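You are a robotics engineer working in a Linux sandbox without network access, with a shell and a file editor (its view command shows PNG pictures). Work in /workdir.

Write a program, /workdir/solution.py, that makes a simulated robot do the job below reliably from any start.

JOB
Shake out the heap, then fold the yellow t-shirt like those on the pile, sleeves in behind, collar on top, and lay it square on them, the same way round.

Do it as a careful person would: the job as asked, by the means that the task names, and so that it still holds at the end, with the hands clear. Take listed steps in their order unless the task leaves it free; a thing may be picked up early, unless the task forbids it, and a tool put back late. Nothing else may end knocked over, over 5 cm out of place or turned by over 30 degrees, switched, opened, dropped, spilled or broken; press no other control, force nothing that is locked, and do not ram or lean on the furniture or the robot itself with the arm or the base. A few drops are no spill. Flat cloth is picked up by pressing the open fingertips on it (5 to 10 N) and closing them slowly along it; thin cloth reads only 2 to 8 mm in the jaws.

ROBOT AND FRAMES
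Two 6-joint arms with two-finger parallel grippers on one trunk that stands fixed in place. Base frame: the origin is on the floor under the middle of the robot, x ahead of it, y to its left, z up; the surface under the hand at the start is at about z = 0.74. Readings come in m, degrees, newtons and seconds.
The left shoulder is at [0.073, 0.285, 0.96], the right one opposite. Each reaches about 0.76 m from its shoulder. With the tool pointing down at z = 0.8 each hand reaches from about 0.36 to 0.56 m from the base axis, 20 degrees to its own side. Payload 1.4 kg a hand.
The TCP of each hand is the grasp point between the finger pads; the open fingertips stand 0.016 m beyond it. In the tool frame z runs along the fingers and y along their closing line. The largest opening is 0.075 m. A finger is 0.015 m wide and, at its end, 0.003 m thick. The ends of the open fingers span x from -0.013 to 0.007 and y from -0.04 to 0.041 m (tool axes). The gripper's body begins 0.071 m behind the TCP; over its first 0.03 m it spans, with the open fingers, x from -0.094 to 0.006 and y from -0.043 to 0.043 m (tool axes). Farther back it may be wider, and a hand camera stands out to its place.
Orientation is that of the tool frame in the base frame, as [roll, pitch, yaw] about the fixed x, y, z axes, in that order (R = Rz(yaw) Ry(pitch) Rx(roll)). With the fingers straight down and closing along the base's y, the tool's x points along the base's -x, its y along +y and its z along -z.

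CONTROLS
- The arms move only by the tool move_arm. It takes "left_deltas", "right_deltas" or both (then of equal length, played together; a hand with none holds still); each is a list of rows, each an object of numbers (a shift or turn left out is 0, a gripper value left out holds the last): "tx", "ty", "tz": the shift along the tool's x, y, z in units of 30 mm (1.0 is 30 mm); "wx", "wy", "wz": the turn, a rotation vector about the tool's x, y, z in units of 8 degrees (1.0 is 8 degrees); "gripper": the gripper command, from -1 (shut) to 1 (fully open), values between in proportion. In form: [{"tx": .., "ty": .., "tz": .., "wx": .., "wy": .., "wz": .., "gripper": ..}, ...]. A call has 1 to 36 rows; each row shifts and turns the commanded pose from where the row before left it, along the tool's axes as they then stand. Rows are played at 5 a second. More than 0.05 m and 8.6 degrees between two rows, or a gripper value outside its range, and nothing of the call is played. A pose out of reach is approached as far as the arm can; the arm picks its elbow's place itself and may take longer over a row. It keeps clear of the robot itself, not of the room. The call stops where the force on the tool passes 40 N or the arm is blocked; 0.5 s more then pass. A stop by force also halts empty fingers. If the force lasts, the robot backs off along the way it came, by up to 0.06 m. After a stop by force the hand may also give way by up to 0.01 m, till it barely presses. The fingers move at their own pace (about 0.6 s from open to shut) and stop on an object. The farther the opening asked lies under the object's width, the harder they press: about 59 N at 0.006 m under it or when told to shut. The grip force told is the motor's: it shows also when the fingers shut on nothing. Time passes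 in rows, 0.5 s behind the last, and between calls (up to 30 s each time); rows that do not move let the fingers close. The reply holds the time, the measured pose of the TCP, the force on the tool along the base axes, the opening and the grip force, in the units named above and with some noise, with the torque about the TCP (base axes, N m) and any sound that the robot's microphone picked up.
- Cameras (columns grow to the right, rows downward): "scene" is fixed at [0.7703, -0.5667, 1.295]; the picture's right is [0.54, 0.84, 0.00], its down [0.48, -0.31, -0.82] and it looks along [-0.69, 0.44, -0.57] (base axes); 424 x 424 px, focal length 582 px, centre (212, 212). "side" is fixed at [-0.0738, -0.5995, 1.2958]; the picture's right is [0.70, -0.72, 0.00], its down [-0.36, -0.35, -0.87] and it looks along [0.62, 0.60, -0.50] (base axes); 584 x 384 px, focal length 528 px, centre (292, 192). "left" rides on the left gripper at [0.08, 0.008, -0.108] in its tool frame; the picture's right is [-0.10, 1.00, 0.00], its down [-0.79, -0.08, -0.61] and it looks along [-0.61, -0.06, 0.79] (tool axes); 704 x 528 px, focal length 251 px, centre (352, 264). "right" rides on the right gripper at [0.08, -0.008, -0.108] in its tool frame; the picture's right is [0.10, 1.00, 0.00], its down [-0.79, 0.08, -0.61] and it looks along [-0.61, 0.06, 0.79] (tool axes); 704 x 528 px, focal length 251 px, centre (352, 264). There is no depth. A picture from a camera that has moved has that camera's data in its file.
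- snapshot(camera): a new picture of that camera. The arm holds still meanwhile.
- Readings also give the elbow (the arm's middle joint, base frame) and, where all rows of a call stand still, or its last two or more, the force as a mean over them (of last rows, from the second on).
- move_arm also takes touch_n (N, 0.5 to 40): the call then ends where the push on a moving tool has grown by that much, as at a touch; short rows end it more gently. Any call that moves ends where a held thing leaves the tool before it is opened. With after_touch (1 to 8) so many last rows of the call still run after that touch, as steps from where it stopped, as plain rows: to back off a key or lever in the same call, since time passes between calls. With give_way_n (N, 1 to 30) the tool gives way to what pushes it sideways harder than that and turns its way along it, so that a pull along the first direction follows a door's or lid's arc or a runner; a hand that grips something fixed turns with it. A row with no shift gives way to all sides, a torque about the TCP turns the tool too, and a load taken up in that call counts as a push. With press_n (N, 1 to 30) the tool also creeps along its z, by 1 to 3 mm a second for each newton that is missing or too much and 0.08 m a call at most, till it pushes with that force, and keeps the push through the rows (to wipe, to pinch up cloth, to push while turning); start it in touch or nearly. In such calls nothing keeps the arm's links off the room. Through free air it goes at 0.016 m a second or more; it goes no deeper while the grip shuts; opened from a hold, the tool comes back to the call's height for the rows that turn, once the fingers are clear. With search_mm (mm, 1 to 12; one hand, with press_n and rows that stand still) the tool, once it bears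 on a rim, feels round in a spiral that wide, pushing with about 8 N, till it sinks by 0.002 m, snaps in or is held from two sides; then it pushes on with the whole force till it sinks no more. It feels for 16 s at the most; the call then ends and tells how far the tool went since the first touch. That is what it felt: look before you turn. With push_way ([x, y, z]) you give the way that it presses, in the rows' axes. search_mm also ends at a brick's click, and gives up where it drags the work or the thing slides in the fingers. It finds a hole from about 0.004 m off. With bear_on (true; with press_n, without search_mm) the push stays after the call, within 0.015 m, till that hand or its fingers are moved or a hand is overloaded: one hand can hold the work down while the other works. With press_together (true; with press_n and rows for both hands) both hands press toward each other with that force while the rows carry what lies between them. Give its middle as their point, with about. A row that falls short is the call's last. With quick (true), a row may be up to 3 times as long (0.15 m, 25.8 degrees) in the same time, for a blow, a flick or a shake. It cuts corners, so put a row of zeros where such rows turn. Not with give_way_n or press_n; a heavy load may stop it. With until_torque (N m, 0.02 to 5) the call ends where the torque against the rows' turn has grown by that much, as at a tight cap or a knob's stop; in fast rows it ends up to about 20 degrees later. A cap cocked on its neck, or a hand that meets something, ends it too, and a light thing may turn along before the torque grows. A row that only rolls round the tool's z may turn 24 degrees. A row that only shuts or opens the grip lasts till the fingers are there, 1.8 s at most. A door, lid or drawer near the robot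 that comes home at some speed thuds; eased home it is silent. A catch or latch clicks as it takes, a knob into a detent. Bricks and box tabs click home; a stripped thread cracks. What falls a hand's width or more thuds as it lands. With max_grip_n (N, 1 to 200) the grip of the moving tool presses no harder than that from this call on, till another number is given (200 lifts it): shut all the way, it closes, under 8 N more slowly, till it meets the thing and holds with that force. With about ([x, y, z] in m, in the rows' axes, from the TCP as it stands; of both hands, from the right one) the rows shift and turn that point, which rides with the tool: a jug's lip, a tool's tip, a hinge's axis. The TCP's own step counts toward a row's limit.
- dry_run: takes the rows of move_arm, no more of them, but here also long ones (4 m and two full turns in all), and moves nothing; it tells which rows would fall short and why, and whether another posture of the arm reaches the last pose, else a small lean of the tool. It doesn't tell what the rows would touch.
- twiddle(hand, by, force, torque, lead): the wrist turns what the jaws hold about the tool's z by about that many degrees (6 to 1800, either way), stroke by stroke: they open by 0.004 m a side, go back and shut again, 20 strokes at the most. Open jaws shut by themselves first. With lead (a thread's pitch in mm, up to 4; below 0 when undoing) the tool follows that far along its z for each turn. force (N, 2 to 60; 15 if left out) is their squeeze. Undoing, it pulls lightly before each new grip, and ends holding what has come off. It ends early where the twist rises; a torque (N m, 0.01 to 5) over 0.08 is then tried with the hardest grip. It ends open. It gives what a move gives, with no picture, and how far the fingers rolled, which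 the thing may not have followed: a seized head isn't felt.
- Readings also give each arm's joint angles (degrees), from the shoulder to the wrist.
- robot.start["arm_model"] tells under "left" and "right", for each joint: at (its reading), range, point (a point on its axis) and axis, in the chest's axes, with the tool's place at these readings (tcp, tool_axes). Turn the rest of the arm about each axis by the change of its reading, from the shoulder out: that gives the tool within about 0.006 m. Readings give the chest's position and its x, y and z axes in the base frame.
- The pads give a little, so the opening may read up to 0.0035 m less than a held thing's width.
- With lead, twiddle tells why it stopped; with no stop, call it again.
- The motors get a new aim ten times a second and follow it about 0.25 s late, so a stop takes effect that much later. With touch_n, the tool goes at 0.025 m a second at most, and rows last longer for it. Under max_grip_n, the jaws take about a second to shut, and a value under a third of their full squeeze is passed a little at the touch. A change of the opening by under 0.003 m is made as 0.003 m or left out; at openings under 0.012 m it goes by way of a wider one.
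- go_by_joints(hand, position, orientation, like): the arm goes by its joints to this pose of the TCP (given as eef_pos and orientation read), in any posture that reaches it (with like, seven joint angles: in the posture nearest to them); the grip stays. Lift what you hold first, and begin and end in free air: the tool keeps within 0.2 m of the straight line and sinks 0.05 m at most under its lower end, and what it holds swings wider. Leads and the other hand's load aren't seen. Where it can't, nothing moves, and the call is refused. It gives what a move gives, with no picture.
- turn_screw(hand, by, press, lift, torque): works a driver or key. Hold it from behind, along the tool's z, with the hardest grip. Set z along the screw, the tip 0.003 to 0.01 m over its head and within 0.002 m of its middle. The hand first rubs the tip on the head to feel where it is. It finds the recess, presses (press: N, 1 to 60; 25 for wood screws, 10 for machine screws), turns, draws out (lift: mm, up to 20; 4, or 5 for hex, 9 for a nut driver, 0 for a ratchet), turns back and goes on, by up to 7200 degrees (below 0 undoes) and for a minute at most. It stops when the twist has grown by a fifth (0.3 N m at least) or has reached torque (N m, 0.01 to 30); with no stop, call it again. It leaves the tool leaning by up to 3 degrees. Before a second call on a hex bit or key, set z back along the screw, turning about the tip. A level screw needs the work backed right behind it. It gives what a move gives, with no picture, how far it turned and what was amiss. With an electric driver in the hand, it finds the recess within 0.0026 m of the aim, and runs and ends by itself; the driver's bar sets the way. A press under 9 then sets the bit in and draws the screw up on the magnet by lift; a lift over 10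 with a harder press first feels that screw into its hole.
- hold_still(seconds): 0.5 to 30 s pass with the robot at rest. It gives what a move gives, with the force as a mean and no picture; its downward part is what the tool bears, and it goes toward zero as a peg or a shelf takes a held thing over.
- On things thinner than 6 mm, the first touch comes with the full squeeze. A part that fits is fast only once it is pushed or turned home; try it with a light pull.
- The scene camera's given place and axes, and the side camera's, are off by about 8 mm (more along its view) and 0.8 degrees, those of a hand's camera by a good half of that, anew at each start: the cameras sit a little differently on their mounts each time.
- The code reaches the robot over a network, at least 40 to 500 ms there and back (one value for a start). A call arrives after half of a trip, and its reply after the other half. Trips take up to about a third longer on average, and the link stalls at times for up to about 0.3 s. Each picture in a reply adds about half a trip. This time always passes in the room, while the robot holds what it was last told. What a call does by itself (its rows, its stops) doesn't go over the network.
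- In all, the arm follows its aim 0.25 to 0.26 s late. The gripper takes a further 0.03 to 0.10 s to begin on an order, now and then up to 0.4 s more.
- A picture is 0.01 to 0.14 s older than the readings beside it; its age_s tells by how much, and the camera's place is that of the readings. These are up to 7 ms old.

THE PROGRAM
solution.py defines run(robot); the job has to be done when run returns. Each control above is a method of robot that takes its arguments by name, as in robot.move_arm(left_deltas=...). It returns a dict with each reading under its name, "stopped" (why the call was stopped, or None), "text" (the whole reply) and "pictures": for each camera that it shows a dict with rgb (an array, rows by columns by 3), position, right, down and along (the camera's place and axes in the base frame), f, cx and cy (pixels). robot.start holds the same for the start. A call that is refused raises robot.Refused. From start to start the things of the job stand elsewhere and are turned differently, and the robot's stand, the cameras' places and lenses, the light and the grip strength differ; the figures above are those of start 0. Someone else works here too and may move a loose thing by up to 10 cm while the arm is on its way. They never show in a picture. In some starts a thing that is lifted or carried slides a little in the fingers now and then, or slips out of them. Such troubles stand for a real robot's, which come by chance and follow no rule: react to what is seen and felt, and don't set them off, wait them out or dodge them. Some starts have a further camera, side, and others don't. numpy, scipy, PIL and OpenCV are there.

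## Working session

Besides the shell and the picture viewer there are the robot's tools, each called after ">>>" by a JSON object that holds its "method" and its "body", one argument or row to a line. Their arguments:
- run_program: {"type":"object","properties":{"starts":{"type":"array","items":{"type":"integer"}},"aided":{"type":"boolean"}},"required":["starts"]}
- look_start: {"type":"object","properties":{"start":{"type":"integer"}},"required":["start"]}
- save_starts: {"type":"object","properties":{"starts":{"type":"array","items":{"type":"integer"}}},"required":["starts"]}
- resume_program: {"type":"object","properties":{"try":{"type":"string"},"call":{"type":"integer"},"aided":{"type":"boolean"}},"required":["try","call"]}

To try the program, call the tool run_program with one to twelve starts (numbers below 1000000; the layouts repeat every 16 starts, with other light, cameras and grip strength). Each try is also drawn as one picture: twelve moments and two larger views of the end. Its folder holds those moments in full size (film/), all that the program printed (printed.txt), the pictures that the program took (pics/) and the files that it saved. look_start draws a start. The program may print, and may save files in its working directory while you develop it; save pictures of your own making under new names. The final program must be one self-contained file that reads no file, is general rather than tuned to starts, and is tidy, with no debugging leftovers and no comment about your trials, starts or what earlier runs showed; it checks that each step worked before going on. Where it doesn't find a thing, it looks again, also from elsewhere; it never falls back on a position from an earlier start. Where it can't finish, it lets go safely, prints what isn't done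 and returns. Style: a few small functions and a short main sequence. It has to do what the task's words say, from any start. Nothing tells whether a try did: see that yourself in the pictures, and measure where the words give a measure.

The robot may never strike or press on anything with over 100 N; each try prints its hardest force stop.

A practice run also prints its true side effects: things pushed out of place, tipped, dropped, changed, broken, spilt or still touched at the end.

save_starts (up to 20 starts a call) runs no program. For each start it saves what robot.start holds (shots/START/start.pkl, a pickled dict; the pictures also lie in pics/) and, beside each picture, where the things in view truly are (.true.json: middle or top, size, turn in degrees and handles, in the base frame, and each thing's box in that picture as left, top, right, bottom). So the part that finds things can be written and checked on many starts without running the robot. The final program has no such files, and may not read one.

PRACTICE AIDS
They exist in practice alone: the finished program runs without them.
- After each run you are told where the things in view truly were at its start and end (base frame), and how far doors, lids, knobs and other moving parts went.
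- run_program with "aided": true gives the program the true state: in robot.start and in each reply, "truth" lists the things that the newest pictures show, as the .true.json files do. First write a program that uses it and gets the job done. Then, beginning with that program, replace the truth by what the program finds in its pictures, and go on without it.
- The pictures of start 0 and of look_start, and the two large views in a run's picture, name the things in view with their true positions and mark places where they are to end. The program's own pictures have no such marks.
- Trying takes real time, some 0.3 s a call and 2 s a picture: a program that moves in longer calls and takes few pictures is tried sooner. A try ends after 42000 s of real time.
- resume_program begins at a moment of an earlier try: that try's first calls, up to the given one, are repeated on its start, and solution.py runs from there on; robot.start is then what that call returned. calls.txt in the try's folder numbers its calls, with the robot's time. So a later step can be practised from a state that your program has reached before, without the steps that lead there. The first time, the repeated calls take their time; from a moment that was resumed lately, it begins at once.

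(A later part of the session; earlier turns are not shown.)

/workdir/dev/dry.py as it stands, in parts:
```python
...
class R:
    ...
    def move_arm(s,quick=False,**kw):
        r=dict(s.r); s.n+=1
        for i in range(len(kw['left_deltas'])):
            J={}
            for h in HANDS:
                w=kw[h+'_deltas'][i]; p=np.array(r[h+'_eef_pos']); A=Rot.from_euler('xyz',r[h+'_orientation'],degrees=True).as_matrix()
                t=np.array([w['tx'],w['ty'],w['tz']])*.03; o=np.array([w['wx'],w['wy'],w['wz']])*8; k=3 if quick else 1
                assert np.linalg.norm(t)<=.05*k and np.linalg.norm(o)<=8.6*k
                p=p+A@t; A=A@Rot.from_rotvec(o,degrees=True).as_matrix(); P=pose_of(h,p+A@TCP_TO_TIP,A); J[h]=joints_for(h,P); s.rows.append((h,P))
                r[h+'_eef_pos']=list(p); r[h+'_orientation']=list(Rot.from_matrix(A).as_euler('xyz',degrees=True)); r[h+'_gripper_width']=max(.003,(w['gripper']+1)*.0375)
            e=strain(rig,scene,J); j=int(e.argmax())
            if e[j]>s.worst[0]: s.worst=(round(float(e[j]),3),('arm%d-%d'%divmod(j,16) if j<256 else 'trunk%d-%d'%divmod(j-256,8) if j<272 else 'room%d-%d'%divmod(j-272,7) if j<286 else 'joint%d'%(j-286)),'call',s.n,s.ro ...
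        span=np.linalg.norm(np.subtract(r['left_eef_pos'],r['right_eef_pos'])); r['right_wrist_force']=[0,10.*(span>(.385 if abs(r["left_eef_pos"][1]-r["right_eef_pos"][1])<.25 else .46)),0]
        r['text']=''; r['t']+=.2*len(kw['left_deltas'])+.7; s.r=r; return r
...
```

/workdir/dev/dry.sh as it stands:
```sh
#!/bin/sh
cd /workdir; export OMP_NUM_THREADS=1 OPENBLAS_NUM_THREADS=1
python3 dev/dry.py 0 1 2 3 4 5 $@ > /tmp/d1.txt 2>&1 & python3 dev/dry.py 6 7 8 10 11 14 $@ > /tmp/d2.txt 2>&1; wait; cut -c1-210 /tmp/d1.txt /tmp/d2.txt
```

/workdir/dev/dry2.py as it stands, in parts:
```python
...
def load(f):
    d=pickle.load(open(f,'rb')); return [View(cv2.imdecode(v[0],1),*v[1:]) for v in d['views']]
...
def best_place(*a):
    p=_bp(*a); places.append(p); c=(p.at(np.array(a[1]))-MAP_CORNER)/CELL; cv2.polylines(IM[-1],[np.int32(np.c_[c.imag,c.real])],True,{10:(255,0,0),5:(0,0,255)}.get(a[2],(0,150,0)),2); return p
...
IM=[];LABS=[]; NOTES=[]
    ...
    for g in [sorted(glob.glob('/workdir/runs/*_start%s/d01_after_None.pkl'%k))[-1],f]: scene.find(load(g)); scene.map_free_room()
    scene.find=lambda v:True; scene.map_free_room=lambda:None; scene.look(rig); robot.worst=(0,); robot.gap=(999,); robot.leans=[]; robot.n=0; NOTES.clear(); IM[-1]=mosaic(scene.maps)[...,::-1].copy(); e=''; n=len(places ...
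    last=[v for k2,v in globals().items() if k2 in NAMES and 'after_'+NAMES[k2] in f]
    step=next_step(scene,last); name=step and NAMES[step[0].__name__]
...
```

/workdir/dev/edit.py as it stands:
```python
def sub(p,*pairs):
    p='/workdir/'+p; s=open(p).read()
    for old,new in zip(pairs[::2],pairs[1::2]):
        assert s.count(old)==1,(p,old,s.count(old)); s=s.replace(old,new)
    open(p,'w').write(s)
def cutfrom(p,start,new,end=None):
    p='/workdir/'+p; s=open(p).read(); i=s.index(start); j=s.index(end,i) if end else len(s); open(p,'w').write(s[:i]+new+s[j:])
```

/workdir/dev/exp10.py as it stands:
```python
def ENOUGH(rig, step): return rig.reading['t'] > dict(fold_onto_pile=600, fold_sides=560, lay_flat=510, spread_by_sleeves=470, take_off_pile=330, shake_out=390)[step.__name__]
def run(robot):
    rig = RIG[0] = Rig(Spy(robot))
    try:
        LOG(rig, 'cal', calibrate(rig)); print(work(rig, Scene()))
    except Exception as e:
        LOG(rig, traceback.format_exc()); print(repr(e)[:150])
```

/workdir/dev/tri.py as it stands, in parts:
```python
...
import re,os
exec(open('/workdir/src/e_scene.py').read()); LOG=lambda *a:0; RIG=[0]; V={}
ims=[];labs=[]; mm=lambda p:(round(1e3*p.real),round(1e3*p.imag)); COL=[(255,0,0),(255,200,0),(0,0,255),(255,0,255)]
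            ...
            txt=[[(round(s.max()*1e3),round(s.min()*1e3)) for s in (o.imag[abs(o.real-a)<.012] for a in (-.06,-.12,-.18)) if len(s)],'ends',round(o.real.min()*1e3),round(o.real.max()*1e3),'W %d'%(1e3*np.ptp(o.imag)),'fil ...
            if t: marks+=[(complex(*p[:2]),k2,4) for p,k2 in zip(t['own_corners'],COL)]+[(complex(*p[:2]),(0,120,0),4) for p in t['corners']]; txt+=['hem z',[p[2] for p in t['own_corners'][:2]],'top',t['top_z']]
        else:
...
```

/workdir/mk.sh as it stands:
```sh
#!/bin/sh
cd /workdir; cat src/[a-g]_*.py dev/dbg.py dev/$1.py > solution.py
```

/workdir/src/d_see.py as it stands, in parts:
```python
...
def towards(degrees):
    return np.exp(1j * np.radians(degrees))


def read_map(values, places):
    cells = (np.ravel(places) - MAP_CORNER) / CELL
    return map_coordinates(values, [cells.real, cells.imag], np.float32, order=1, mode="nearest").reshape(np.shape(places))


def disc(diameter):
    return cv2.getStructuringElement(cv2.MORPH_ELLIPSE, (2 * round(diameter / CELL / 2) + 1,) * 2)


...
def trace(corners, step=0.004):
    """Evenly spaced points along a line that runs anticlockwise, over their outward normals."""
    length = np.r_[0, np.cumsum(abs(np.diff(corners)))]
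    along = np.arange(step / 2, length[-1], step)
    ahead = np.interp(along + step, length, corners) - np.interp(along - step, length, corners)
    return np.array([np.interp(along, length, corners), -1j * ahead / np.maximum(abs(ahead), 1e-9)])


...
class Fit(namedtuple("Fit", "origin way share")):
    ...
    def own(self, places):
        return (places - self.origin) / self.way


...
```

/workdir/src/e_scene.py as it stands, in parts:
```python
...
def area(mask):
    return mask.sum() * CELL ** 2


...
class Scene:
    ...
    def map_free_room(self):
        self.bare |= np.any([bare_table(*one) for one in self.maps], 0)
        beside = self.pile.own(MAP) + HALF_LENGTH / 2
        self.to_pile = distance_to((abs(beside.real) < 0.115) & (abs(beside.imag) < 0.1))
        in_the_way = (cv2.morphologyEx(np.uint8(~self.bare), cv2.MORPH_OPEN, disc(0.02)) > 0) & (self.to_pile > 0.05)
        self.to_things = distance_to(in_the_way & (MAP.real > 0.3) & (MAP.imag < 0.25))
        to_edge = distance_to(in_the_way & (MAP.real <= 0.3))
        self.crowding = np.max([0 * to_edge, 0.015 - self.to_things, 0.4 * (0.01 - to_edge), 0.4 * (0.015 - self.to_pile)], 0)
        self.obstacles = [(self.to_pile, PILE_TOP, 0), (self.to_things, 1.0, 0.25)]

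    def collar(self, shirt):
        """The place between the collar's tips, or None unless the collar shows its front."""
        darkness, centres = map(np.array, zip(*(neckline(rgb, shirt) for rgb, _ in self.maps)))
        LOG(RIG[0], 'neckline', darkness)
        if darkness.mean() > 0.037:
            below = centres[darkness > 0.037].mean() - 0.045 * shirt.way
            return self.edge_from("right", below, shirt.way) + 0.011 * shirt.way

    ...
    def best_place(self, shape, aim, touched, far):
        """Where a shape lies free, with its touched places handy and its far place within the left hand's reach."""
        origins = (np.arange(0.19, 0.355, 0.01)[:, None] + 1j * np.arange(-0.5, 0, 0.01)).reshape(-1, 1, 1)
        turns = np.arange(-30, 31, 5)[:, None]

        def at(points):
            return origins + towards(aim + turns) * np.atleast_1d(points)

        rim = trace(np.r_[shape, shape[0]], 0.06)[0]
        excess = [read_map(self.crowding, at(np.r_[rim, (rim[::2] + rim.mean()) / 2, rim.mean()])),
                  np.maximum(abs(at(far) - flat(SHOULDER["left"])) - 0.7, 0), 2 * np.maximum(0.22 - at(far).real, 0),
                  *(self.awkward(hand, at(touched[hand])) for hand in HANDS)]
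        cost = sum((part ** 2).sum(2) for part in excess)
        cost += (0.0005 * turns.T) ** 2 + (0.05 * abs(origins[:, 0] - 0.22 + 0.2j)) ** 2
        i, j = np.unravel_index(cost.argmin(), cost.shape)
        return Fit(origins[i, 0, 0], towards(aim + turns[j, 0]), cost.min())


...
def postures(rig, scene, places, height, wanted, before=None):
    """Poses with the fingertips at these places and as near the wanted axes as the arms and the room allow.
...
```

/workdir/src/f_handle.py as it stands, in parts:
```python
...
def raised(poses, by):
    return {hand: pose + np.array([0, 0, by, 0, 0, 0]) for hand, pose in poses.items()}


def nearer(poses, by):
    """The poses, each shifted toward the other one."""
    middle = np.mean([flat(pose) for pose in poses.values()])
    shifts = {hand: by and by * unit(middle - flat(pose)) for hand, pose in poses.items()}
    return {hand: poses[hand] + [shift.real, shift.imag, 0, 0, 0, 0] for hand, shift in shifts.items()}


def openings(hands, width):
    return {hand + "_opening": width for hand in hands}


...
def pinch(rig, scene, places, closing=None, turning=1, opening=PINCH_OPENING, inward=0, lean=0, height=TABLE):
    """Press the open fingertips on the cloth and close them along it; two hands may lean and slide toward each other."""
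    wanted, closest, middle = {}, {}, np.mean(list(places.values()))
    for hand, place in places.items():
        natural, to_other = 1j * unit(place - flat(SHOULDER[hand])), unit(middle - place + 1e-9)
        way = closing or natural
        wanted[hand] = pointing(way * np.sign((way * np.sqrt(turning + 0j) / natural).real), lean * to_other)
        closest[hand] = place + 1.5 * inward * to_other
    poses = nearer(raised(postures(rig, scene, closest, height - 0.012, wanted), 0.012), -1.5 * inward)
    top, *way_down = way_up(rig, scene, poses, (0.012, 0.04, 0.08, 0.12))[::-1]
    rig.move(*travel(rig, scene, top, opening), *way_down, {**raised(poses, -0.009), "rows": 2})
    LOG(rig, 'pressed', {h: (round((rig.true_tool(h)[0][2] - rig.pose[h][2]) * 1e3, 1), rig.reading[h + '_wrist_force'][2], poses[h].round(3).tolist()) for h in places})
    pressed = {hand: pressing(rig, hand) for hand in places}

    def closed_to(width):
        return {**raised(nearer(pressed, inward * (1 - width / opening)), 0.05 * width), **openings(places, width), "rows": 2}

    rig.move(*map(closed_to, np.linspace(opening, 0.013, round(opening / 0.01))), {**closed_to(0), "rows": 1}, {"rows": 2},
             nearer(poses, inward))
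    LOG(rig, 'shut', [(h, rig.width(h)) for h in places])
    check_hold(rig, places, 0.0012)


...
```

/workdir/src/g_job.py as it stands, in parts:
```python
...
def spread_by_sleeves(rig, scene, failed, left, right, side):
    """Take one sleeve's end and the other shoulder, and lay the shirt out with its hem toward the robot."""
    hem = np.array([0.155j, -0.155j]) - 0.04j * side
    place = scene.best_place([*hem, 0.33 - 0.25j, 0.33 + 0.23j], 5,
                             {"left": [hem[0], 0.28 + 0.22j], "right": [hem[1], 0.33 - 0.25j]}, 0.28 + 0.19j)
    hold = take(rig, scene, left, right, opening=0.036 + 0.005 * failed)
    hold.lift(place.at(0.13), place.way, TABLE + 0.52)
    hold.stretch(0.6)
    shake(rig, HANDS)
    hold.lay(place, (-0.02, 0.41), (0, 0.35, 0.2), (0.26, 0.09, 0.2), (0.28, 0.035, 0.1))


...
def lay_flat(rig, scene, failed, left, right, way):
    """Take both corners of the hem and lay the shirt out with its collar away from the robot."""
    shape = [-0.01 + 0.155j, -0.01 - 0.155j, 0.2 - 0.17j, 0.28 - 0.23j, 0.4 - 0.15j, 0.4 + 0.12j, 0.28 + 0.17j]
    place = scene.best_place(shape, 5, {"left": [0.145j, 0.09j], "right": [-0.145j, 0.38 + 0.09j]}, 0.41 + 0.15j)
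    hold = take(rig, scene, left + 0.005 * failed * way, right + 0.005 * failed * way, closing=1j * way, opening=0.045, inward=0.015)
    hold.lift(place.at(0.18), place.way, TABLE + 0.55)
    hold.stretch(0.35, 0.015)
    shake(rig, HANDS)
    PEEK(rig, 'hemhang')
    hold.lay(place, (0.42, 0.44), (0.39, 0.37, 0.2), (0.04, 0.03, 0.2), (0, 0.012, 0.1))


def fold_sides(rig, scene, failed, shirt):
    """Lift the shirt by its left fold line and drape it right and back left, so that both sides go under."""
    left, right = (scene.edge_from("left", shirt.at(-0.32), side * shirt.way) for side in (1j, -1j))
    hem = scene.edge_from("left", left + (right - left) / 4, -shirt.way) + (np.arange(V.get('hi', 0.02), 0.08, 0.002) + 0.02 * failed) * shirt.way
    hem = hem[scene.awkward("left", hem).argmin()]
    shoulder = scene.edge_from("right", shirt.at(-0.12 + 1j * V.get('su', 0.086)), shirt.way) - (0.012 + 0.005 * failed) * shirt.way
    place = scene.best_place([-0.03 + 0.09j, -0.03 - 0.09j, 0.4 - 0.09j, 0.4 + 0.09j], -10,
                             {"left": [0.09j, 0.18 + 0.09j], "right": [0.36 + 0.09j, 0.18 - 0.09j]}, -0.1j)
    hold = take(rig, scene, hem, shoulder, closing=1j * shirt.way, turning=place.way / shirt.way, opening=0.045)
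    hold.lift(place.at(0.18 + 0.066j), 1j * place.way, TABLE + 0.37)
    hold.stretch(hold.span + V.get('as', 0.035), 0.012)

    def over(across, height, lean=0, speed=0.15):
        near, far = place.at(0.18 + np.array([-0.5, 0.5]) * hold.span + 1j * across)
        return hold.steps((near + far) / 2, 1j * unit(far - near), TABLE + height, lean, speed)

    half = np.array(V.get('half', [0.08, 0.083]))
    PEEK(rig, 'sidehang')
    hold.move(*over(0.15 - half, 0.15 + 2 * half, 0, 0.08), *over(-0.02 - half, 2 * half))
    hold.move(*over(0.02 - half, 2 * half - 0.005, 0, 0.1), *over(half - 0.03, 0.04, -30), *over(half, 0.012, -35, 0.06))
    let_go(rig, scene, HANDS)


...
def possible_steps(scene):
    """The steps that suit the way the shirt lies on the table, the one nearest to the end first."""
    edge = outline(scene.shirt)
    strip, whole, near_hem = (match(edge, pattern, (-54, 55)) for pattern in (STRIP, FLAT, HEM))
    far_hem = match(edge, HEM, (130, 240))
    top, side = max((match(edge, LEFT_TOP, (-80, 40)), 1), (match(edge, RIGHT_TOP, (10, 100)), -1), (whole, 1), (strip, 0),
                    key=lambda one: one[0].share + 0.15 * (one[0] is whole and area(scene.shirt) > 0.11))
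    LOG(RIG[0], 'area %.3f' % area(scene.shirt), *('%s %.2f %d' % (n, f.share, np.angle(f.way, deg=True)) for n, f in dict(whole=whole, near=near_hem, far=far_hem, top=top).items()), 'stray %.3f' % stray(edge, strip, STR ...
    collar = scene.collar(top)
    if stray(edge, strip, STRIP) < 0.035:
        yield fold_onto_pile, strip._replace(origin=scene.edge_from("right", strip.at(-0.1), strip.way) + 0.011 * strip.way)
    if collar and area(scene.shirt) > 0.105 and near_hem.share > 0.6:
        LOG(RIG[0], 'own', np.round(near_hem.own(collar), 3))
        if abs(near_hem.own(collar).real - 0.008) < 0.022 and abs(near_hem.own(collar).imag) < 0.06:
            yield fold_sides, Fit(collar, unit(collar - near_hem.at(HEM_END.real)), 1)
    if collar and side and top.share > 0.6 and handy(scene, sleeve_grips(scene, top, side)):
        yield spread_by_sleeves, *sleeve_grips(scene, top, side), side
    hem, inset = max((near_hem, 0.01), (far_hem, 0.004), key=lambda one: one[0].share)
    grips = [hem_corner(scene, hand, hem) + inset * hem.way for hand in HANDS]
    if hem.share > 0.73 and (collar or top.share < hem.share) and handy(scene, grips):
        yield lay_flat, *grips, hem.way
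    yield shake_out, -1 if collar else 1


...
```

```bash
cd /workdir && python3 - <<'E'
exec(open('dev/edit.py').read())
sub('src/g_job.py','''                    key=lambda one: one[0].share + 0.15 * (one[0] is whole and area(scene.shirt) > 0.11))''','''                    key=lambda one: one[0].share)''',
'''    collar = scene.collar(top)
''','''    collar = scene.collar(top) or area(scene.shirt) > 0.11 and scene.collar(whole)
''',"place = scene.best_place(shape, 5, {","place = scene.best_place(shape, 0, {")
sub('dev/dry2.py',"e=''; n=len(places)","""e=''; n=len(places)
    if '-m' in sys.argv: IM[-1][scene.to_things<0]//=2; IM[-1][~scene.bare,0]=255; IM[-1][abs(scene.to_pile)<.003]=0""")
E
./mk.sh exp10; python3 dev/dry2.py -m -l runs/040_start33/d{10_after_shake,11_after_sleeves,13_after_sleeves}.pkl runs/040_start29/d{04_after_shake,15_after_sleeves}.pkl runs/040_start28/d11_after_sleeves.pkl runs/040_start31/d06_after_sleeves.pkl| cut -c1-30,110-260; python3 -c "
import cv2
a=cv2.imread('dev/m1.png'); import numpy as np; a=cv2.resize(a,None,fx=1.7,fy=1.7); w=a.shape[1]//7; cv2.imwrite('dev/m1.png',np.vstack([a[:,:4*w],a[:,3*w:7*w]]))"
```

```text
040 33/d10 sleeves 1 (247, '6-) | cost 0.010  
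040 33/d11 flat (53, '7-7', 2)) | cost 0.046  
040 33/d13 flat (58, '7-7', 3)cost 0.047 (0.012, 'room0-2', 'call', 1, [0.24, 0.01, 0.74, -12.69, -13.0, 46.74], [0.23, -0.25, 0.74, -19.63, 5.53, -15.09]) 
040 29/d04 sleeves 1 (234, '7- | cost 0.010  
040 29/d15 flat (71, '7-7', 3)t 0.031  
040 28/d11 flat (86, '7-6', 3)st 0.042  
040 31/d06 flat (96, '7-6', 2) 0.055  
```

View /workdir/dev/m1.png

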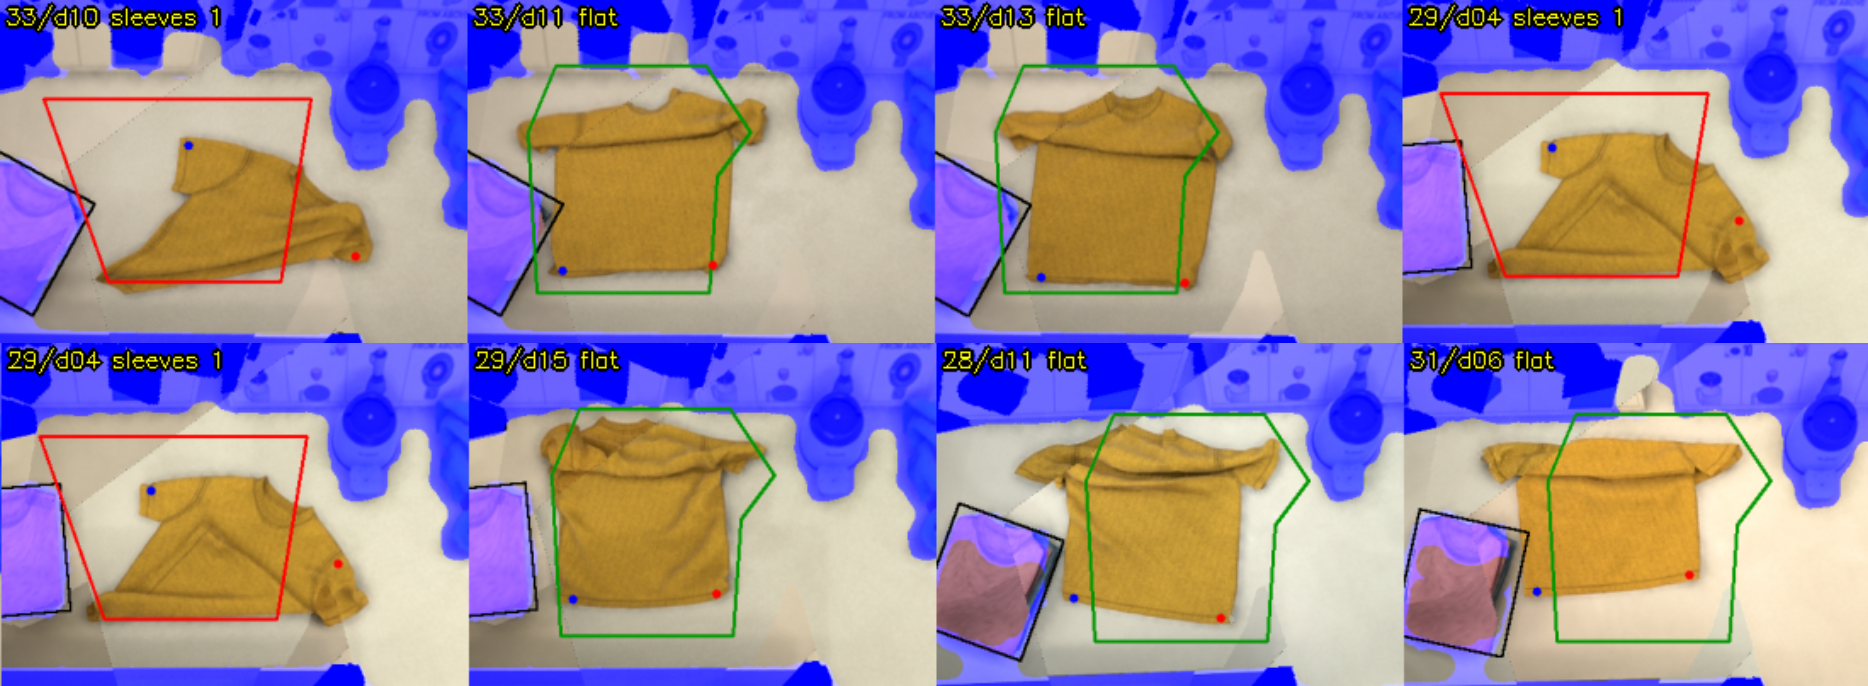

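```bash
cd /workdir && python3 - <<'E'
exec(open('dev/edit.py').read())
sub('src/e_scene.py','''        in_the_way = (cv2.morphologyEx(np.uint8(~self.bare), cv2.MORPH_OPEN, disc(0.02)) > 0) & (self.to_pile > 0.05)
''','''        free = cv2.morphologyEx(np.uint8(self.bare | (self.to_pile < 0.05)), cv2.MORPH_CLOSE, disc(0.02))
        in_the_way = cv2.morphologyEx(free, cv2.MORPH_OPEN, disc(0.12)) == 0
''','0.4 * (0.015 - self.to_pile)], 0)','0.015 - self.to_pile], 0)','rim = trace(np.r_[shape, shape[0]], 0.06)[0]','rim = trace(np.r_[shape, shape[0]], 0.04)[0]',
'excess = [read_map(self.crowding, at(np.r_[rim, (rim[::2] + rim.mean()) / 2, rim.mean()])),','excess = [0.8 * read_map(self.crowding, at(np.r_[rim, (rim[::3] + rim.mean()) / 2, rim.mean()])),')
sub('src/g_job.py','{"left": [hem[0], 0.28 + 0.22j], "right"','{"left": [hem[0] + 0.02j, 0.26 + 0.24j], "right"')
E
./mk.sh exp10; python3 dev/tri.py 040_start33 040_start34 040_start28 -k=flat -c=4 -w=467 -q=1; cp dev/m1.png dev/m2.png;  python3 dev/dry2.py -m -l runs/040_start33/d{10_after_shake,11_after_sleeves,13_after_sleeves}.pkl runs/040_start29/d{04_after_shake,15_after_sleeves}.pkl runs/040_start28/d11_after_sleeves.pkl runs/040_start31/d05_after_shake.pkl| cut -c1-30,110-260; python3 -c "
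import cv2
a=cv2.imread('dev/m1.png'); import numpy as np; a=cv2.resize(a,None,fx=1.7,fy=1.7); w=a.shape[1]//7; cv2.imwrite('dev/m1.png',np.vstack([a[:,:4*w],a[:,3*w:7*w],cv2.imread('dev/m2.png')]))"
```

```text
040 33 d12 flat 3.6/3.9 len 398 way-6 (600,-128)
040 33 d15 flat 4.2/5.1 len 401 way-1 (600,-176)
040 34 d06 flat 3.7/3.4 len 412 way1 (630,-278)
040 28 d12 flat 4.1/4.1 len 416 way-4 None
040 33/d10 sleeves 1 (246, '6-) | cost 0.023  
040 33/d11 flat (53, '7-7', 2) | cost 0.049  
040 33/d13 flat (58, '7-7', 3)| cost 0.053 (0.012, 'room0-2', 'call', 1, [0.24, 0.01, 0.74, -12.69, -13.0, 46.74], [0.23, -0.25, 0.74, -19.63, 5.53, -15.09]) 
040 29/d04 sleeves 1 (234, '7-) | cost 0.025  
040 29/d15 flat (71, '7-7', 3)t 0.038  
040 28/d11 flat (86, '7-6', 3)st 0.046  
040 31/d05 sleeves 1 (219, '6-| cost 0.012  
```

View /workdir/dev/m1.png

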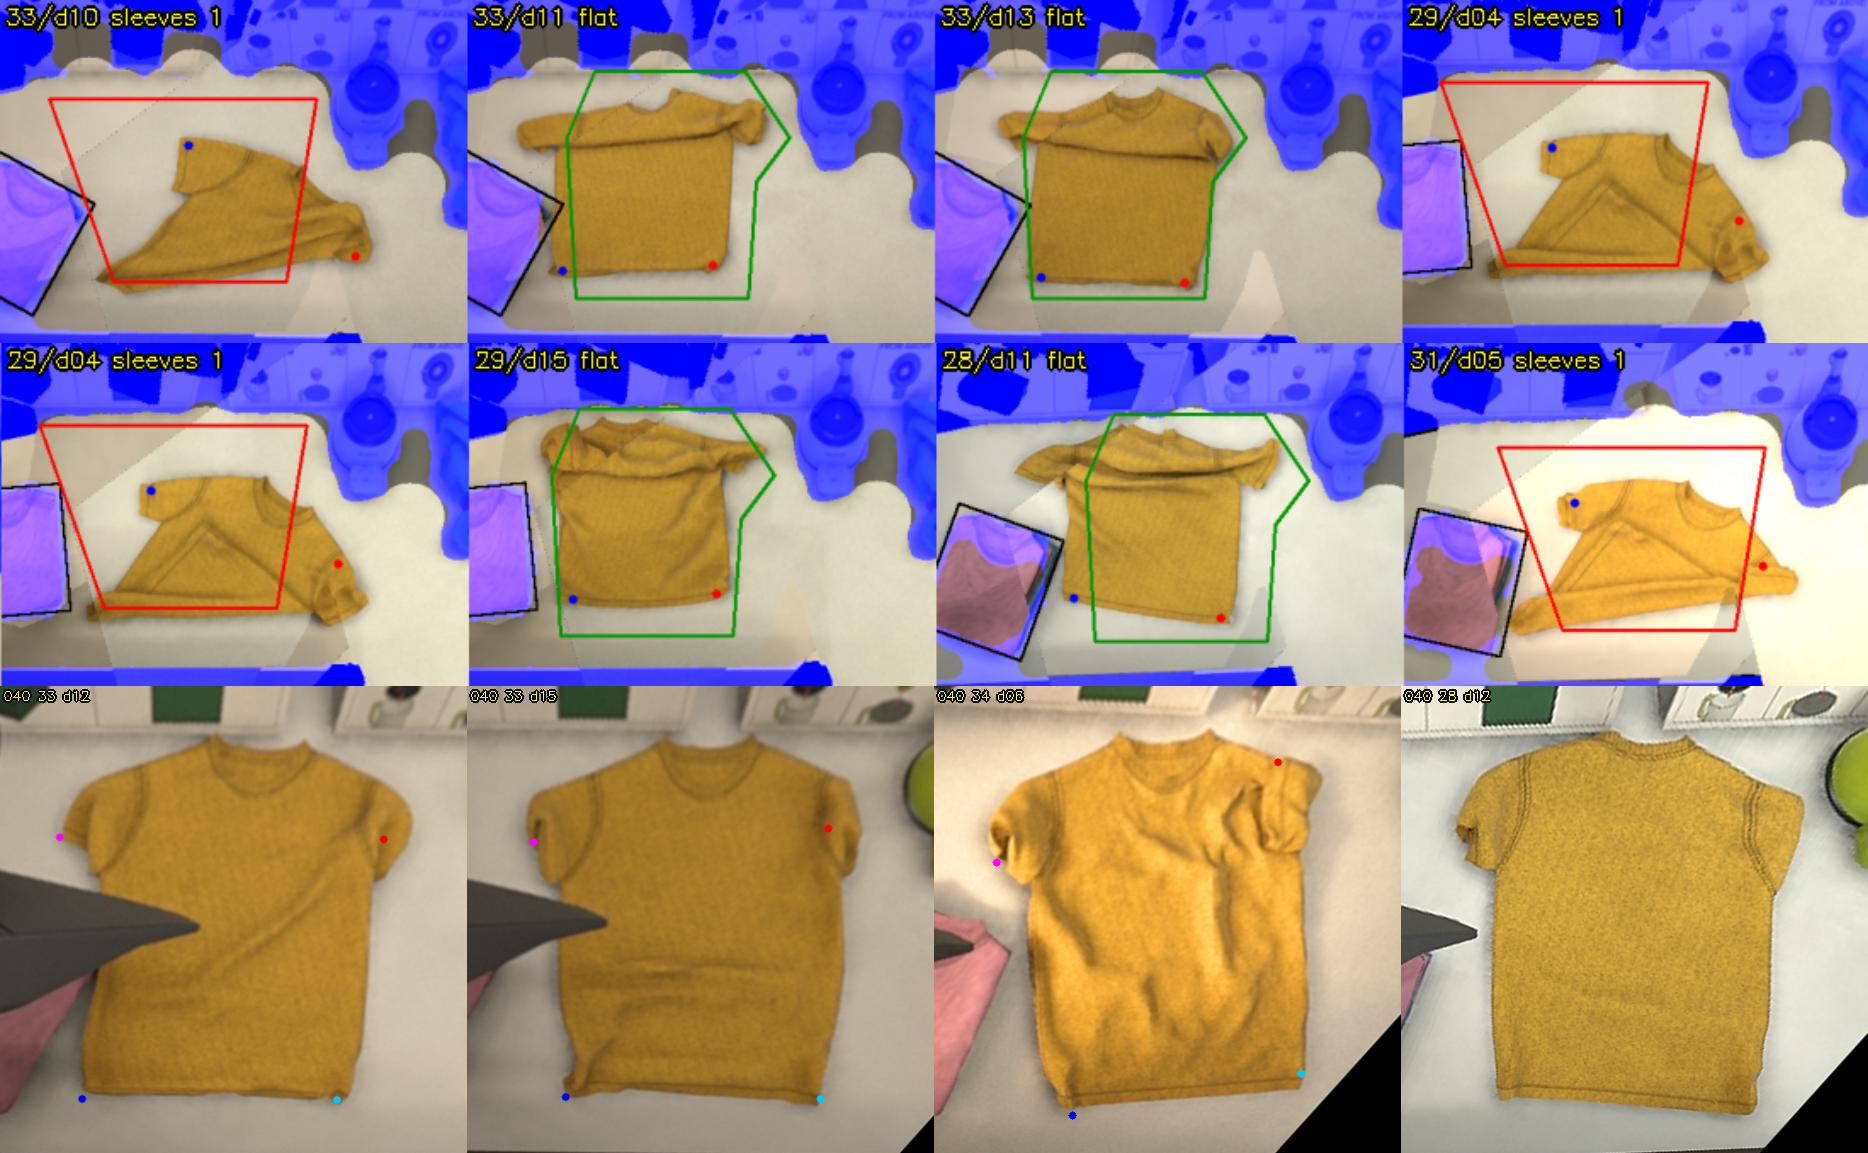

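```bash
cd /workdir && python3 - <<'E'
exec(open('dev/edit.py').read())
sub('src/g_job.py',"abs(near_hem.own(collar).real - 0.008) < 0.022","abs(near_hem.own(collar).real) < 0.028","V.get('half', [0.08, 0.083])","V.get('half', [0.076, 0.077])","V.get('su', 0.086)","V.get('su', 0.083)")
sub('dev/tri.py',"txt+=['hem z',[p[2] for p in t['own_corners'][:2]],'top',t['top_z']]","""txt=txt[-2:]; import json; P=[x for f in glob.glob('/workdir/shots/%d/pics/*.true.json'%(int(k)%16)) for x in (lambda j: j if isinstance(j,list) else j['things'])(json.load(open(f))) if 'pink' in x['name']][0]; tr=lambda p:mm((complex(*p[:2])-complex(*P['centre'][:2]))/towards(P['yaw']+90)); txt+=['low %d'%(1e3*min(p[2] for p in t['own_corners']+t['corners'])),'top',t['top_z'],'mid',tr(t['centre']),'neck',tr(t['neck']),[tr(p) for p in t['corners']],'fit',tr([pile.origin.real,pile.origin.imag]),round(np.angle(pile.way,deg=1)-P['yaw']-90)]""")
E
python3 dev/tri.py 038 040 041 042 -k=pile -q=1
```

```text
038 26 d02 pile 5.9/6.7 W185 fill0.85 low781 top 0.826 mid (-11,2) neck (93,-5) [(-102,74),(-104,-84),(113,-54),(69,102)] fit (94,6) 0
040 30 d08 pile 4.0/6.6 W214 fill0.86 low776 top 0.823 mid (-14,0) neck (103,-28) [(-105,-100),(98,-97),(75,114),(-108,92)] fit (104,-1) 1
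040 31 d09 pile 5.1/4.2 W203 fill0.84 low789 top 0.835 mid (-12,-9) neck (102,-33) [(-107,-87),(84,-88),(81,60),(-100,84)] fit (85,2) 1
040 32 d08 pile 5.7/8.0 W216 fill0.84 low782 top 0.821 mid (-12,-4) neck (102,-39) [(-98,91),(-113,-95),(86,-117),(98,88)] fit (107,-1) 1
040 35 d08 pile 6.3/7.5 W209 fill0.84 low782 top 0.83 mid (-8,5) neck (103,-36) [(-103,-86),(104,-92),(84,110),(-107,83)] fit (112,-5) 0
040 36 d11 pile 6.0/6.8 W209 fill0.83 low782 top 0.818 mid (-13,7) neck (95,2) [(-109,-79),(77,-103),(77,117),(-110,81)] fit (107,5) 0
040 37 d08 pile 4.9/7.0 W215 fill0.82 low787 top 0.824 mid (-9,2) neck (99,-43) [(-110,-76),(98,-94),(86,101),(-103,93)] fit (91,15) 2
040 38 d08 pile 5.1/6.4 W211 fill0.85 low783 top 0.823 mid (-5,-1) neck (106,-28) [(-107,-91),(76,-112),(103,98),(-90,94)] fit (107,-1) 0
040 38 d16 pile 5.4/6.7 W239 fill0.83 low789 top 0.816 mid (-9,-3) neck (101,-33) [(-112,-92),(86,-120),(87,115),(-96,97)] fit (107,-1) 0
041 35 d01 pile 5.1/6.9 W195 fill0.88 low783 top 0.831 mid (-9,5) neck (104,-21) [(-105,-85),(112,-78),(84,108),(-106,85)] fit (112,-5) 0
042 35 d01 pile 6.9/6.6 W186 fill0.86 low789 top 0.821 mid (-18,3) neck (91,-7) [(-113,-80),(110,-59),(76,97),(-113,81)] fit (112,-5) 0
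```

```bash
cd /workdir && python3 - <<'E'
exec(open('dev/edit.py').read())
sub('dev/exp10.py','fold_onto_pile=600, fold_sides=560, lay_flat=510, spread_by_sleeves=470, take_off_pile=330, shake_out=390','fold_onto_pile=720, fold_sides=680, lay_flat=620, spread_by_sleeves=570, take_off_pile=350, shake_out=480')
E
./mk.sh exp10; dev/dry.sh -v | cut -c1-170 | head -40
```

```text
0 sleeveL sim 27 cpu 1.7 place (0.27-0.18j) -14 cost 0.019 (0.016, 'room0-5', 'call', 2, [0.52, -0.1, 0.71, 29.62, 0.0, 0.0], [0.49, -0.47, 0.72, 10.27, -0.0, -0.0])  
0 sides1 sim 24 cpu 1.7 place (0.27-0.2j) -10 cost 0.003 (0.012, 'room0-2', 'call', 2, [0.23, -0.14, 0.72, -8.31, -18.48, 63.65], [0.6, -0.15, 0.71, 24.7, -6.04, -13.56])
0 pile0 sim 21 cpu 1.9  (0.021, 'room0-5', 'call', 2, [0.46, -0.17, 0.71, 30.79, -9.09, -17.18], [0.44, -0.29, 0.72, -1.24, 20.36, -85.3])  
1 flat sim 33 cpu 1.9 place (0.21-0.13j) 0 cost 0.060 (0.025, 'room0-2', 'call', 2, [0.23, 0.03, 0.73, -12.0, -9.69, 46.73], [0.26, -0.25, 0.72, -19.39, 3.57, -9.96])  
2 sleeveL sim 27 cpu 2.0 place (0.25-0.27j) 0 cost 0.013 (0.013, 'room0-5', 'call', 2, [0.49, -0.12, 0.71, 28.72, -0.0, -0.0], [0.48, -0.49, 0.72, 1.19, -0.0, -0.0])  
2 flatL sim 31 cpu 2.3 place (0.23-0.3j) 5 cost 0.012 (0.015, 'room0-2', 'call', 2, [0.27, -0.17, 0.72, 1.79, -9.19, 89.54], [0.27, -0.45, 0.73, -11.08, -4.94, 23.37])  
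2 flat sim 31 cpu 2.1 place (0.23-0.3j) 5 cost 0.012 (0.026, 'room0-2', 'call', 2, [0.25, -0.13, 0.72, -4.44, -10.59, 64.39], [0.28, -0.41, 0.73, -6.11, -2.47, 21.38])  
2 sides1 sim 25 cpu 1.9 place (0.22-0.24j) 0 cost 0.005 (0.017, 'room0-2', 'call', 2, [0.22, -0.22, 0.71, 2.23, -20.32, 93.36], [0.58, -0.19, 0.71, 21.08, -2.6, -6.98])  
2 pile0 sim 23 cpu 1.7  (0.018, 'room0-5', 'call', 2, [0.4, -0.17, 0.71, 24.68, -18.31, -35.28], [0.4, -0.3, 0.72, -6.11, 31.41, 102.28])  
3 sleeveL sim 27 cpu 1.8 place (0.25-0.24j) 5 cost 0.006 (0.013, 'room0-5', 'call', 2, [0.51, -0.11, 0.71, 28.6, -0.0, -0.0], [0.43, -0.46, 0.72, 0.42, -0.0, -0.0])  
3 sides1 sim 24 cpu 1.8 place (0.24-0.2j) -10 cost 0.001 (0.011, 'room0-2', 'call', 2, [0.22, -0.13, 0.72, -9.16, -18.11, 61.2], [0.58, -0.14, 0.71, 21.58, -6.17, -15.95]
4 sleeveL sim 26 cpu 2.1 place (0.25-0.29j) 5 cost 0.009 (0.012, 'room0-5', 'call', 2, [0.47, -0.14, 0.71, 28.26, -0.0, -0.0], [0.48, -0.5, 0.72, 5.42, -0.0, -0.02])  
4 flat sim 32 cpu 2.2 place (0.22-0.26j) 0 cost 0.007 (0.009, 'room0-2', 'call', 2, [0.24, -0.13, 0.72, -6.09, -14.51, 65.11], [0.27, -0.41, 0.73, -12.21, -4.53, 19.84]) 
4 sides1 sim 24 cpu 1.8 place (0.23-0.21j) -5 cost 0.003 (0.013, 'trunk0-6', 'call', 2, [0.22, -0.17, 0.71, -4.13, -18.32, 74.58], [0.58, -0.18, 0.71, 20.71, -4.73, -12.7
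4 pile0 sim 23 cpu 1.7  (0.018, 'room0-5', 'call', 2, [0.42, -0.16, 0.71, 22.2, -21.2, -42.6], [0.41, -0.29, 0.72, -1.6, 31.95, 93.74])  
5 sleeveL sim 27 cpu 1.9 place (0.24-0.18j) -5 cost 0.033 (0.016, 'room0-5', 'call', 2, [0.51, -0.11, 0.71, 29.87, -0.0, -0.0], [0.37, -0.45, 0.72, 0.35, -0.0, -0.0])  
5 flat sim 33 cpu 1.9 place (0.21-0.26j) 0 cost 0.058 (0.012, 'room0-2', 'call', 2, [0.25, -0.07, 0.72, -7.85, -13.24, 57.68], [0.28, -0.35, 0.73, -10.14, -1.59, 8.69])  
5 sides1 sim 24 cpu 1.7 place (0.21-0.29j) 0 cost 0.037 (0.013, 'trunk0-6', 'call', 2, [0.22, -0.17, 0.71, -4.14, -18.3, 74.68], [0.57, -0.18, 0.71, 30.51, -5.55, -9.74])
6 sleeveL sim 27 cpu 1.6 place (0.27-0.21j) 5 cost 0.005 (0.013, 'room0-5', 'call', 2, [0.53, -0.08, 0.71, 28.65, -0.0, -0.0], [0.43, -0.44, 0.72, 0.41, 0.0, 0.0])  
6 flat sim 32 cpu 1.7 place (0.23-0.2j) 0 cost 0.001 (0.012, 'room0-2', 'call', 2, [0.25, -0.06, 0.72, -8.04, -13.15, 56.93], [0.28, -0.34, 0.73, -10.2, -1.23, 6.74])  
6 sides1 sim 25 cpu 1.6 place (0.24-0.22j) -10 cost 0.001 (0.01, 'room0-2', 'call', 2, [0.22, -0.11, 0.72, -9.28, -18.05, 60.81], [0.59, -0.12, 0.71, 23.88, -7.26, -16.7]
6 pile0 sim 23 cpu 1.7  (0.014, 'room0-5', 'call', 2, [0.43, -0.19, 0.71, 28.33, -30.9, -44.6], [0.41, -0.31, 0.72, -0.92, 31.98, 92.45])  
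7 sides1 sim 24 cpu 1.8 place (0.22-0.28j) 0 cost 0.012 (0.013, 'trunk0-6', 'call', 2, [0.22, -0.17, 0.71, -4.15, -18.38, 74.64], [0.58, -0.18, 0.71, 28.79, -5.98, -11.13
8 sleeveL sim 27 cpu 1.6 place (0.23-0.2j) 0 cost 0.012 (0.016, 'room0-5', 'call', 2, [0.51, -0.11, 0.71, 29.87, -0.0, -0.0], [0.37, -0.45, 0.72, 0.35, -0.0, 0.0])  
8 flat sim 33 cpu 2.0 place (0.21-0.21j) 0 cost 0.042 (0.016, 'room0-2', 'call', 2, [0.23, -0.07, 0.72, -10.41, -17.43, 57.55], [0.26, -0.35, 0.73, -15.61, -2.35, 8.29]) 
8 sides1 sim 24 cpu 1.7 place (0.21-0.27j) 0 cost 0.034 (0.009, 'room0-2', 'call', 2, [0.22, -0.12, 0.72, -10.74, -16.72, 54.7], [0.57, -0.13, 0.71, 23.4, -5.85, -13.38])
10 flatL sim 33 cpu 1.9 place (0.22-0.21j) 0 cost 0.001 (0.007, 'room0-0', 'call', 2, [0.27, -0.05, 0.73, -8.27, -9.52, 47.35], [0.24, -0.33, 0.73, -18.55, 0.51, -1.51]) 
10 flat sim 0 cpu 0.2 place (0.22-0.21j) 0 cost 0.001 0 Interrupted('out of reach') 
10 sides1 sim 25 cpu 1.8 place (0.23-0.2j) -5 cost 0.003 (0.01, 'room0-2', 'call', 2, [0.22, -0.12, 0.72, -9.29, -18.05, 60.8], [0.58, -0.13, 0.71, 21.63, -6.53, -16.78])
11 sleeveL sim 27 cpu 1.9 place (0.26-0.2j) 0 cost 0.011 (0.009, 'room0-5', 'call', 2, [0.51, -0.1, 0.71, 27.05, 0.0, 0.0], [0.43, -0.45, 0.72, 0.41, -0.0, -0.0])  
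11 flat sim 32 cpu 1.9 place (0.22-0.22j) 0 cost 0.001 (0.011, 'room0-2', 'call', 2, [0.26, -0.07, 0.72, -6.44, -10.99, 57.77], [0.29, -0.35, 0.73, -7.28, -1.17, 8.88])  
11 sides1 sim 24 cpu 1.8 place (0.24-0.2j) -10 cost 0.001 (0.011, 'room0-2', 'call', 2, [0.22, -0.13, 0.72, -9.16, -18.11, 61.2], [0.58, -0.14, 0.71, 21.58, -6.17, -15.95
11 pile0 sim 23 cpu 1.7  (0.018, 'room0-5', 'call', 2, [0.43, -0.17, 0.71, 25.14, -18.14, -35.29], [0.41, -0.29, 0.72, 0.68, 33.3, 89.47])  
14 sleeveL sim 27 cpu 2.1 place (0.27-0.28j) 5 cost 0.016 (0.011, 'room0-5', 'call', 2, [0.46, -0.15, 0.71, 27.84, 0.0, 0.0], [0.46, -0.5, 0.72, 7.55, -0.01, -0.06])  
14 flatL sim 32 cpu 2.3 place (0.23-0.3j) 5 cost 0.008 (0.012, 'room0-2', 'call', 2, [0.28, -0.17, 0.72, 3.04, -18.04, 95.62], [0.3, -0.46, 0.73, -1.77, -1.14, 29.19])  
14 flat sim 32 cpu 2.0 place (0.23-0.3j) 5 cost 0.008 (0.016, 'room0-2', 'call', 2, [0.27, -0.14, 0.72, -1.69, -7.6, 72.68], [0.32, -0.41, 0.73, 0.27, -0.0, 26.28])  
14 sides1 sim 24 cpu 1.8 place (0.24-0.23j) -10 cost 0.002 (0.017, 'room0-2', 'call', 2, [0.22, -0.22, 0.71, 2.23, -20.31, 93.36], [0.58, -0.19, 0.71, 21.13, -2.61, -7.0]
14 pile0 sim 23 cpu 1.8  (0.023, 'room0-5', 'call', 2, [0.43, -0.2, 0.71, 32.07, -6.55, -12.67], [0.41, -0.32, 0.72, -2.62, 33.47, 95.42])  
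```

```bash
cd /workdir && grep -n "strain(" dev/dry.py | cut -c1-160; sed -i 's/e=strain(rig,scene,J); j=/e=strain(rig,scene,J)*(min(p[2] for _,p in s.rows[-2:])>.735); j=/' dev/dry.py; dev/dry.sh -v | cut -c1-190 | head -30
```

```text
21:            e=strain(rig,scene,J); j=int(e.argmax())
1 flat sim 33 cpu 1.9 place (0.21-0.13j) 0 cost 0.060 (0.008, 'room0-2', 'call', 2, [0.24, 0.02, 0.74, -11.98, -9.69, 46.73], [0.26, -0.23, 0.74, -19.38, 3.57, -9.96])  
2 sides1 sim 25 cpu 1.9 place (0.22-0.24j) 0 cost 0.005 (0.008, 'room0-2', 'call', 9, [0.2, -0.17, 0.76, 16.61, -34.51, 85.16], [0.6, -0.16, 0.76, 16.22, -32.23, -13.17])  
5 flat sim 33 cpu 1.9 place (0.21-0.26j) 0 cost 0.058 (0.007, 'room0-2', 'call', 1, [0.26, -0.07, 0.74, -7.84, -13.24, 57.68], [0.28, -0.35, 0.74, -10.14, -1.59, 8.69])  
6 flat sim 32 cpu 1.9 place (0.23-0.2j) 0 cost 0.001 (0.007, 'room0-2', 'call', 1, [0.26, -0.06, 0.74, -8.03, -13.15, 56.93], [0.28, -0.34, 0.74, -10.19, -1.23, 6.74])  
8 flat sim 33 cpu 2.0 place (0.21-0.21j) 0 cost 0.042 (0.011, 'room0-2', 'call', 1, [0.24, -0.07, 0.74, -9.82, -15.33, 58.76], [0.26, -0.35, 0.74, -15.6, -2.35, 8.29])  
10 flat sim 0 cpu 0.2 place (0.22-0.21j) 0 cost 0.001 0 Interrupted('out of reach') 
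```

```bash
cd /workdir && python3 - <<'E'
exec(open('dev/edit.py').read())
cutfrom('src/f_handle.py','def nearer(','','def openings')
sub('src/f_handle.py','''        closest[hand] = place + 1.5 * inward * to_other
    poses = nearer(raised(postures(rig, scene, closest, height - 0.012, wanted), 0.012), -1.5 * inward)
''','''        ends[hand] = place + inward * to_other
    poses, shut = (raised(postures(rig, scene, where, height - 0.012, wanted), 0.012) for where in (places, ends))
''','wanted, closest, middle','wanted, ends, middle',
'''        return {**raised(nearer(pressed, inward * (1 - width / opening)), 0.05 * width), **openings(places, width), "rows": 2}
''','''        sliding = {hand: pressed[hand] + (1 - width / opening) * (shut[hand] - poses[hand]) for hand in places}
        return {**raised(sliding, 0.05 * width), **openings(places, width), "rows": 2}
''','''{"rows": 2},
             nearer(poses, inward))''','''{"rows": 2}, shut)''')
E
./mk.sh exp10; dev/dry.sh -v | cut -c1-190 | head -30;  python3 dev/dry2.py -l runs/040*/d*after_sleeves.pkl | cut -c1-64,110-250
```

```text
1 flat sim 0 cpu 0.2 place (0.21-0.13j) 0 cost 0.060 0 Interrupted('out of reach') 
2 sides1 sim 25 cpu 1.9 place (0.22-0.24j) 0 cost 0.005 (0.008, 'room0-2', 'call', 9, [0.2, -0.17, 0.76, 16.61, -34.51, 85.16], [0.6, -0.16, 0.76, 16.22, -32.23, -13.17])  
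040 28/d11 flat (83, '7-6', 3) l(0,-9,88) r(0,-18,88) | l(28,58,t 0.046  
040 29/d05 shake -1 (999,)   
040 29/d15 flat (69, '7-7', 3) l(0,-10,88) r(0,-7,88) | l(16,64,t 0.038  
040 30/d05 flat (78, '7-6', 2) l(0,0,-84) r(0,0,89) | l(38,49,82st 0.008  
040 31/d06 flat (95, '7-6', 2) l(0,0,89) r(0,0,89) | l(31,56,80).055  
040 32/d05 flat (100, '7-7', 2) l(0,0,-88) r(0,-1,-88) | l(26,61cost 0.003  
040 33/d11 flat (62, '7-7', 3) l(0,0,-38) r(33,13,-23) | l(21,565) | cost 0.049  
040 33/d13 flat (999,) cost 0.053  Interrupted('out of reach')
040 34/d05 flat (75, '14-0', 1) l(2,-4,-76) r(0,-1,-88) | l(38,5 | cost 0.015  
040 34/d13 shake 1 (999,)   
040 35/d05 flat (99, '7-6', 3) l(0,-15,89) r(0,-15,89) | l(26,60st 0.001  
040 35/d13 shake 1 (999,)   
040 36/d05 shake 1 (999,)   
040 37/d05 flat (87, '7-6', 2) l(0,-1,89) r(0,-4,89) | l(30,57,8st 0.047  
040 38/d05 flat (86, '7-6', 3) l(0,-11,-89) r(0,-1,-89) | l(22,6 cost 0.001  
040 38/d13 flat (92, '7-6', 3) l(0,-8,88) r(0,-4,88) | l(22,64,8 0.001  
```

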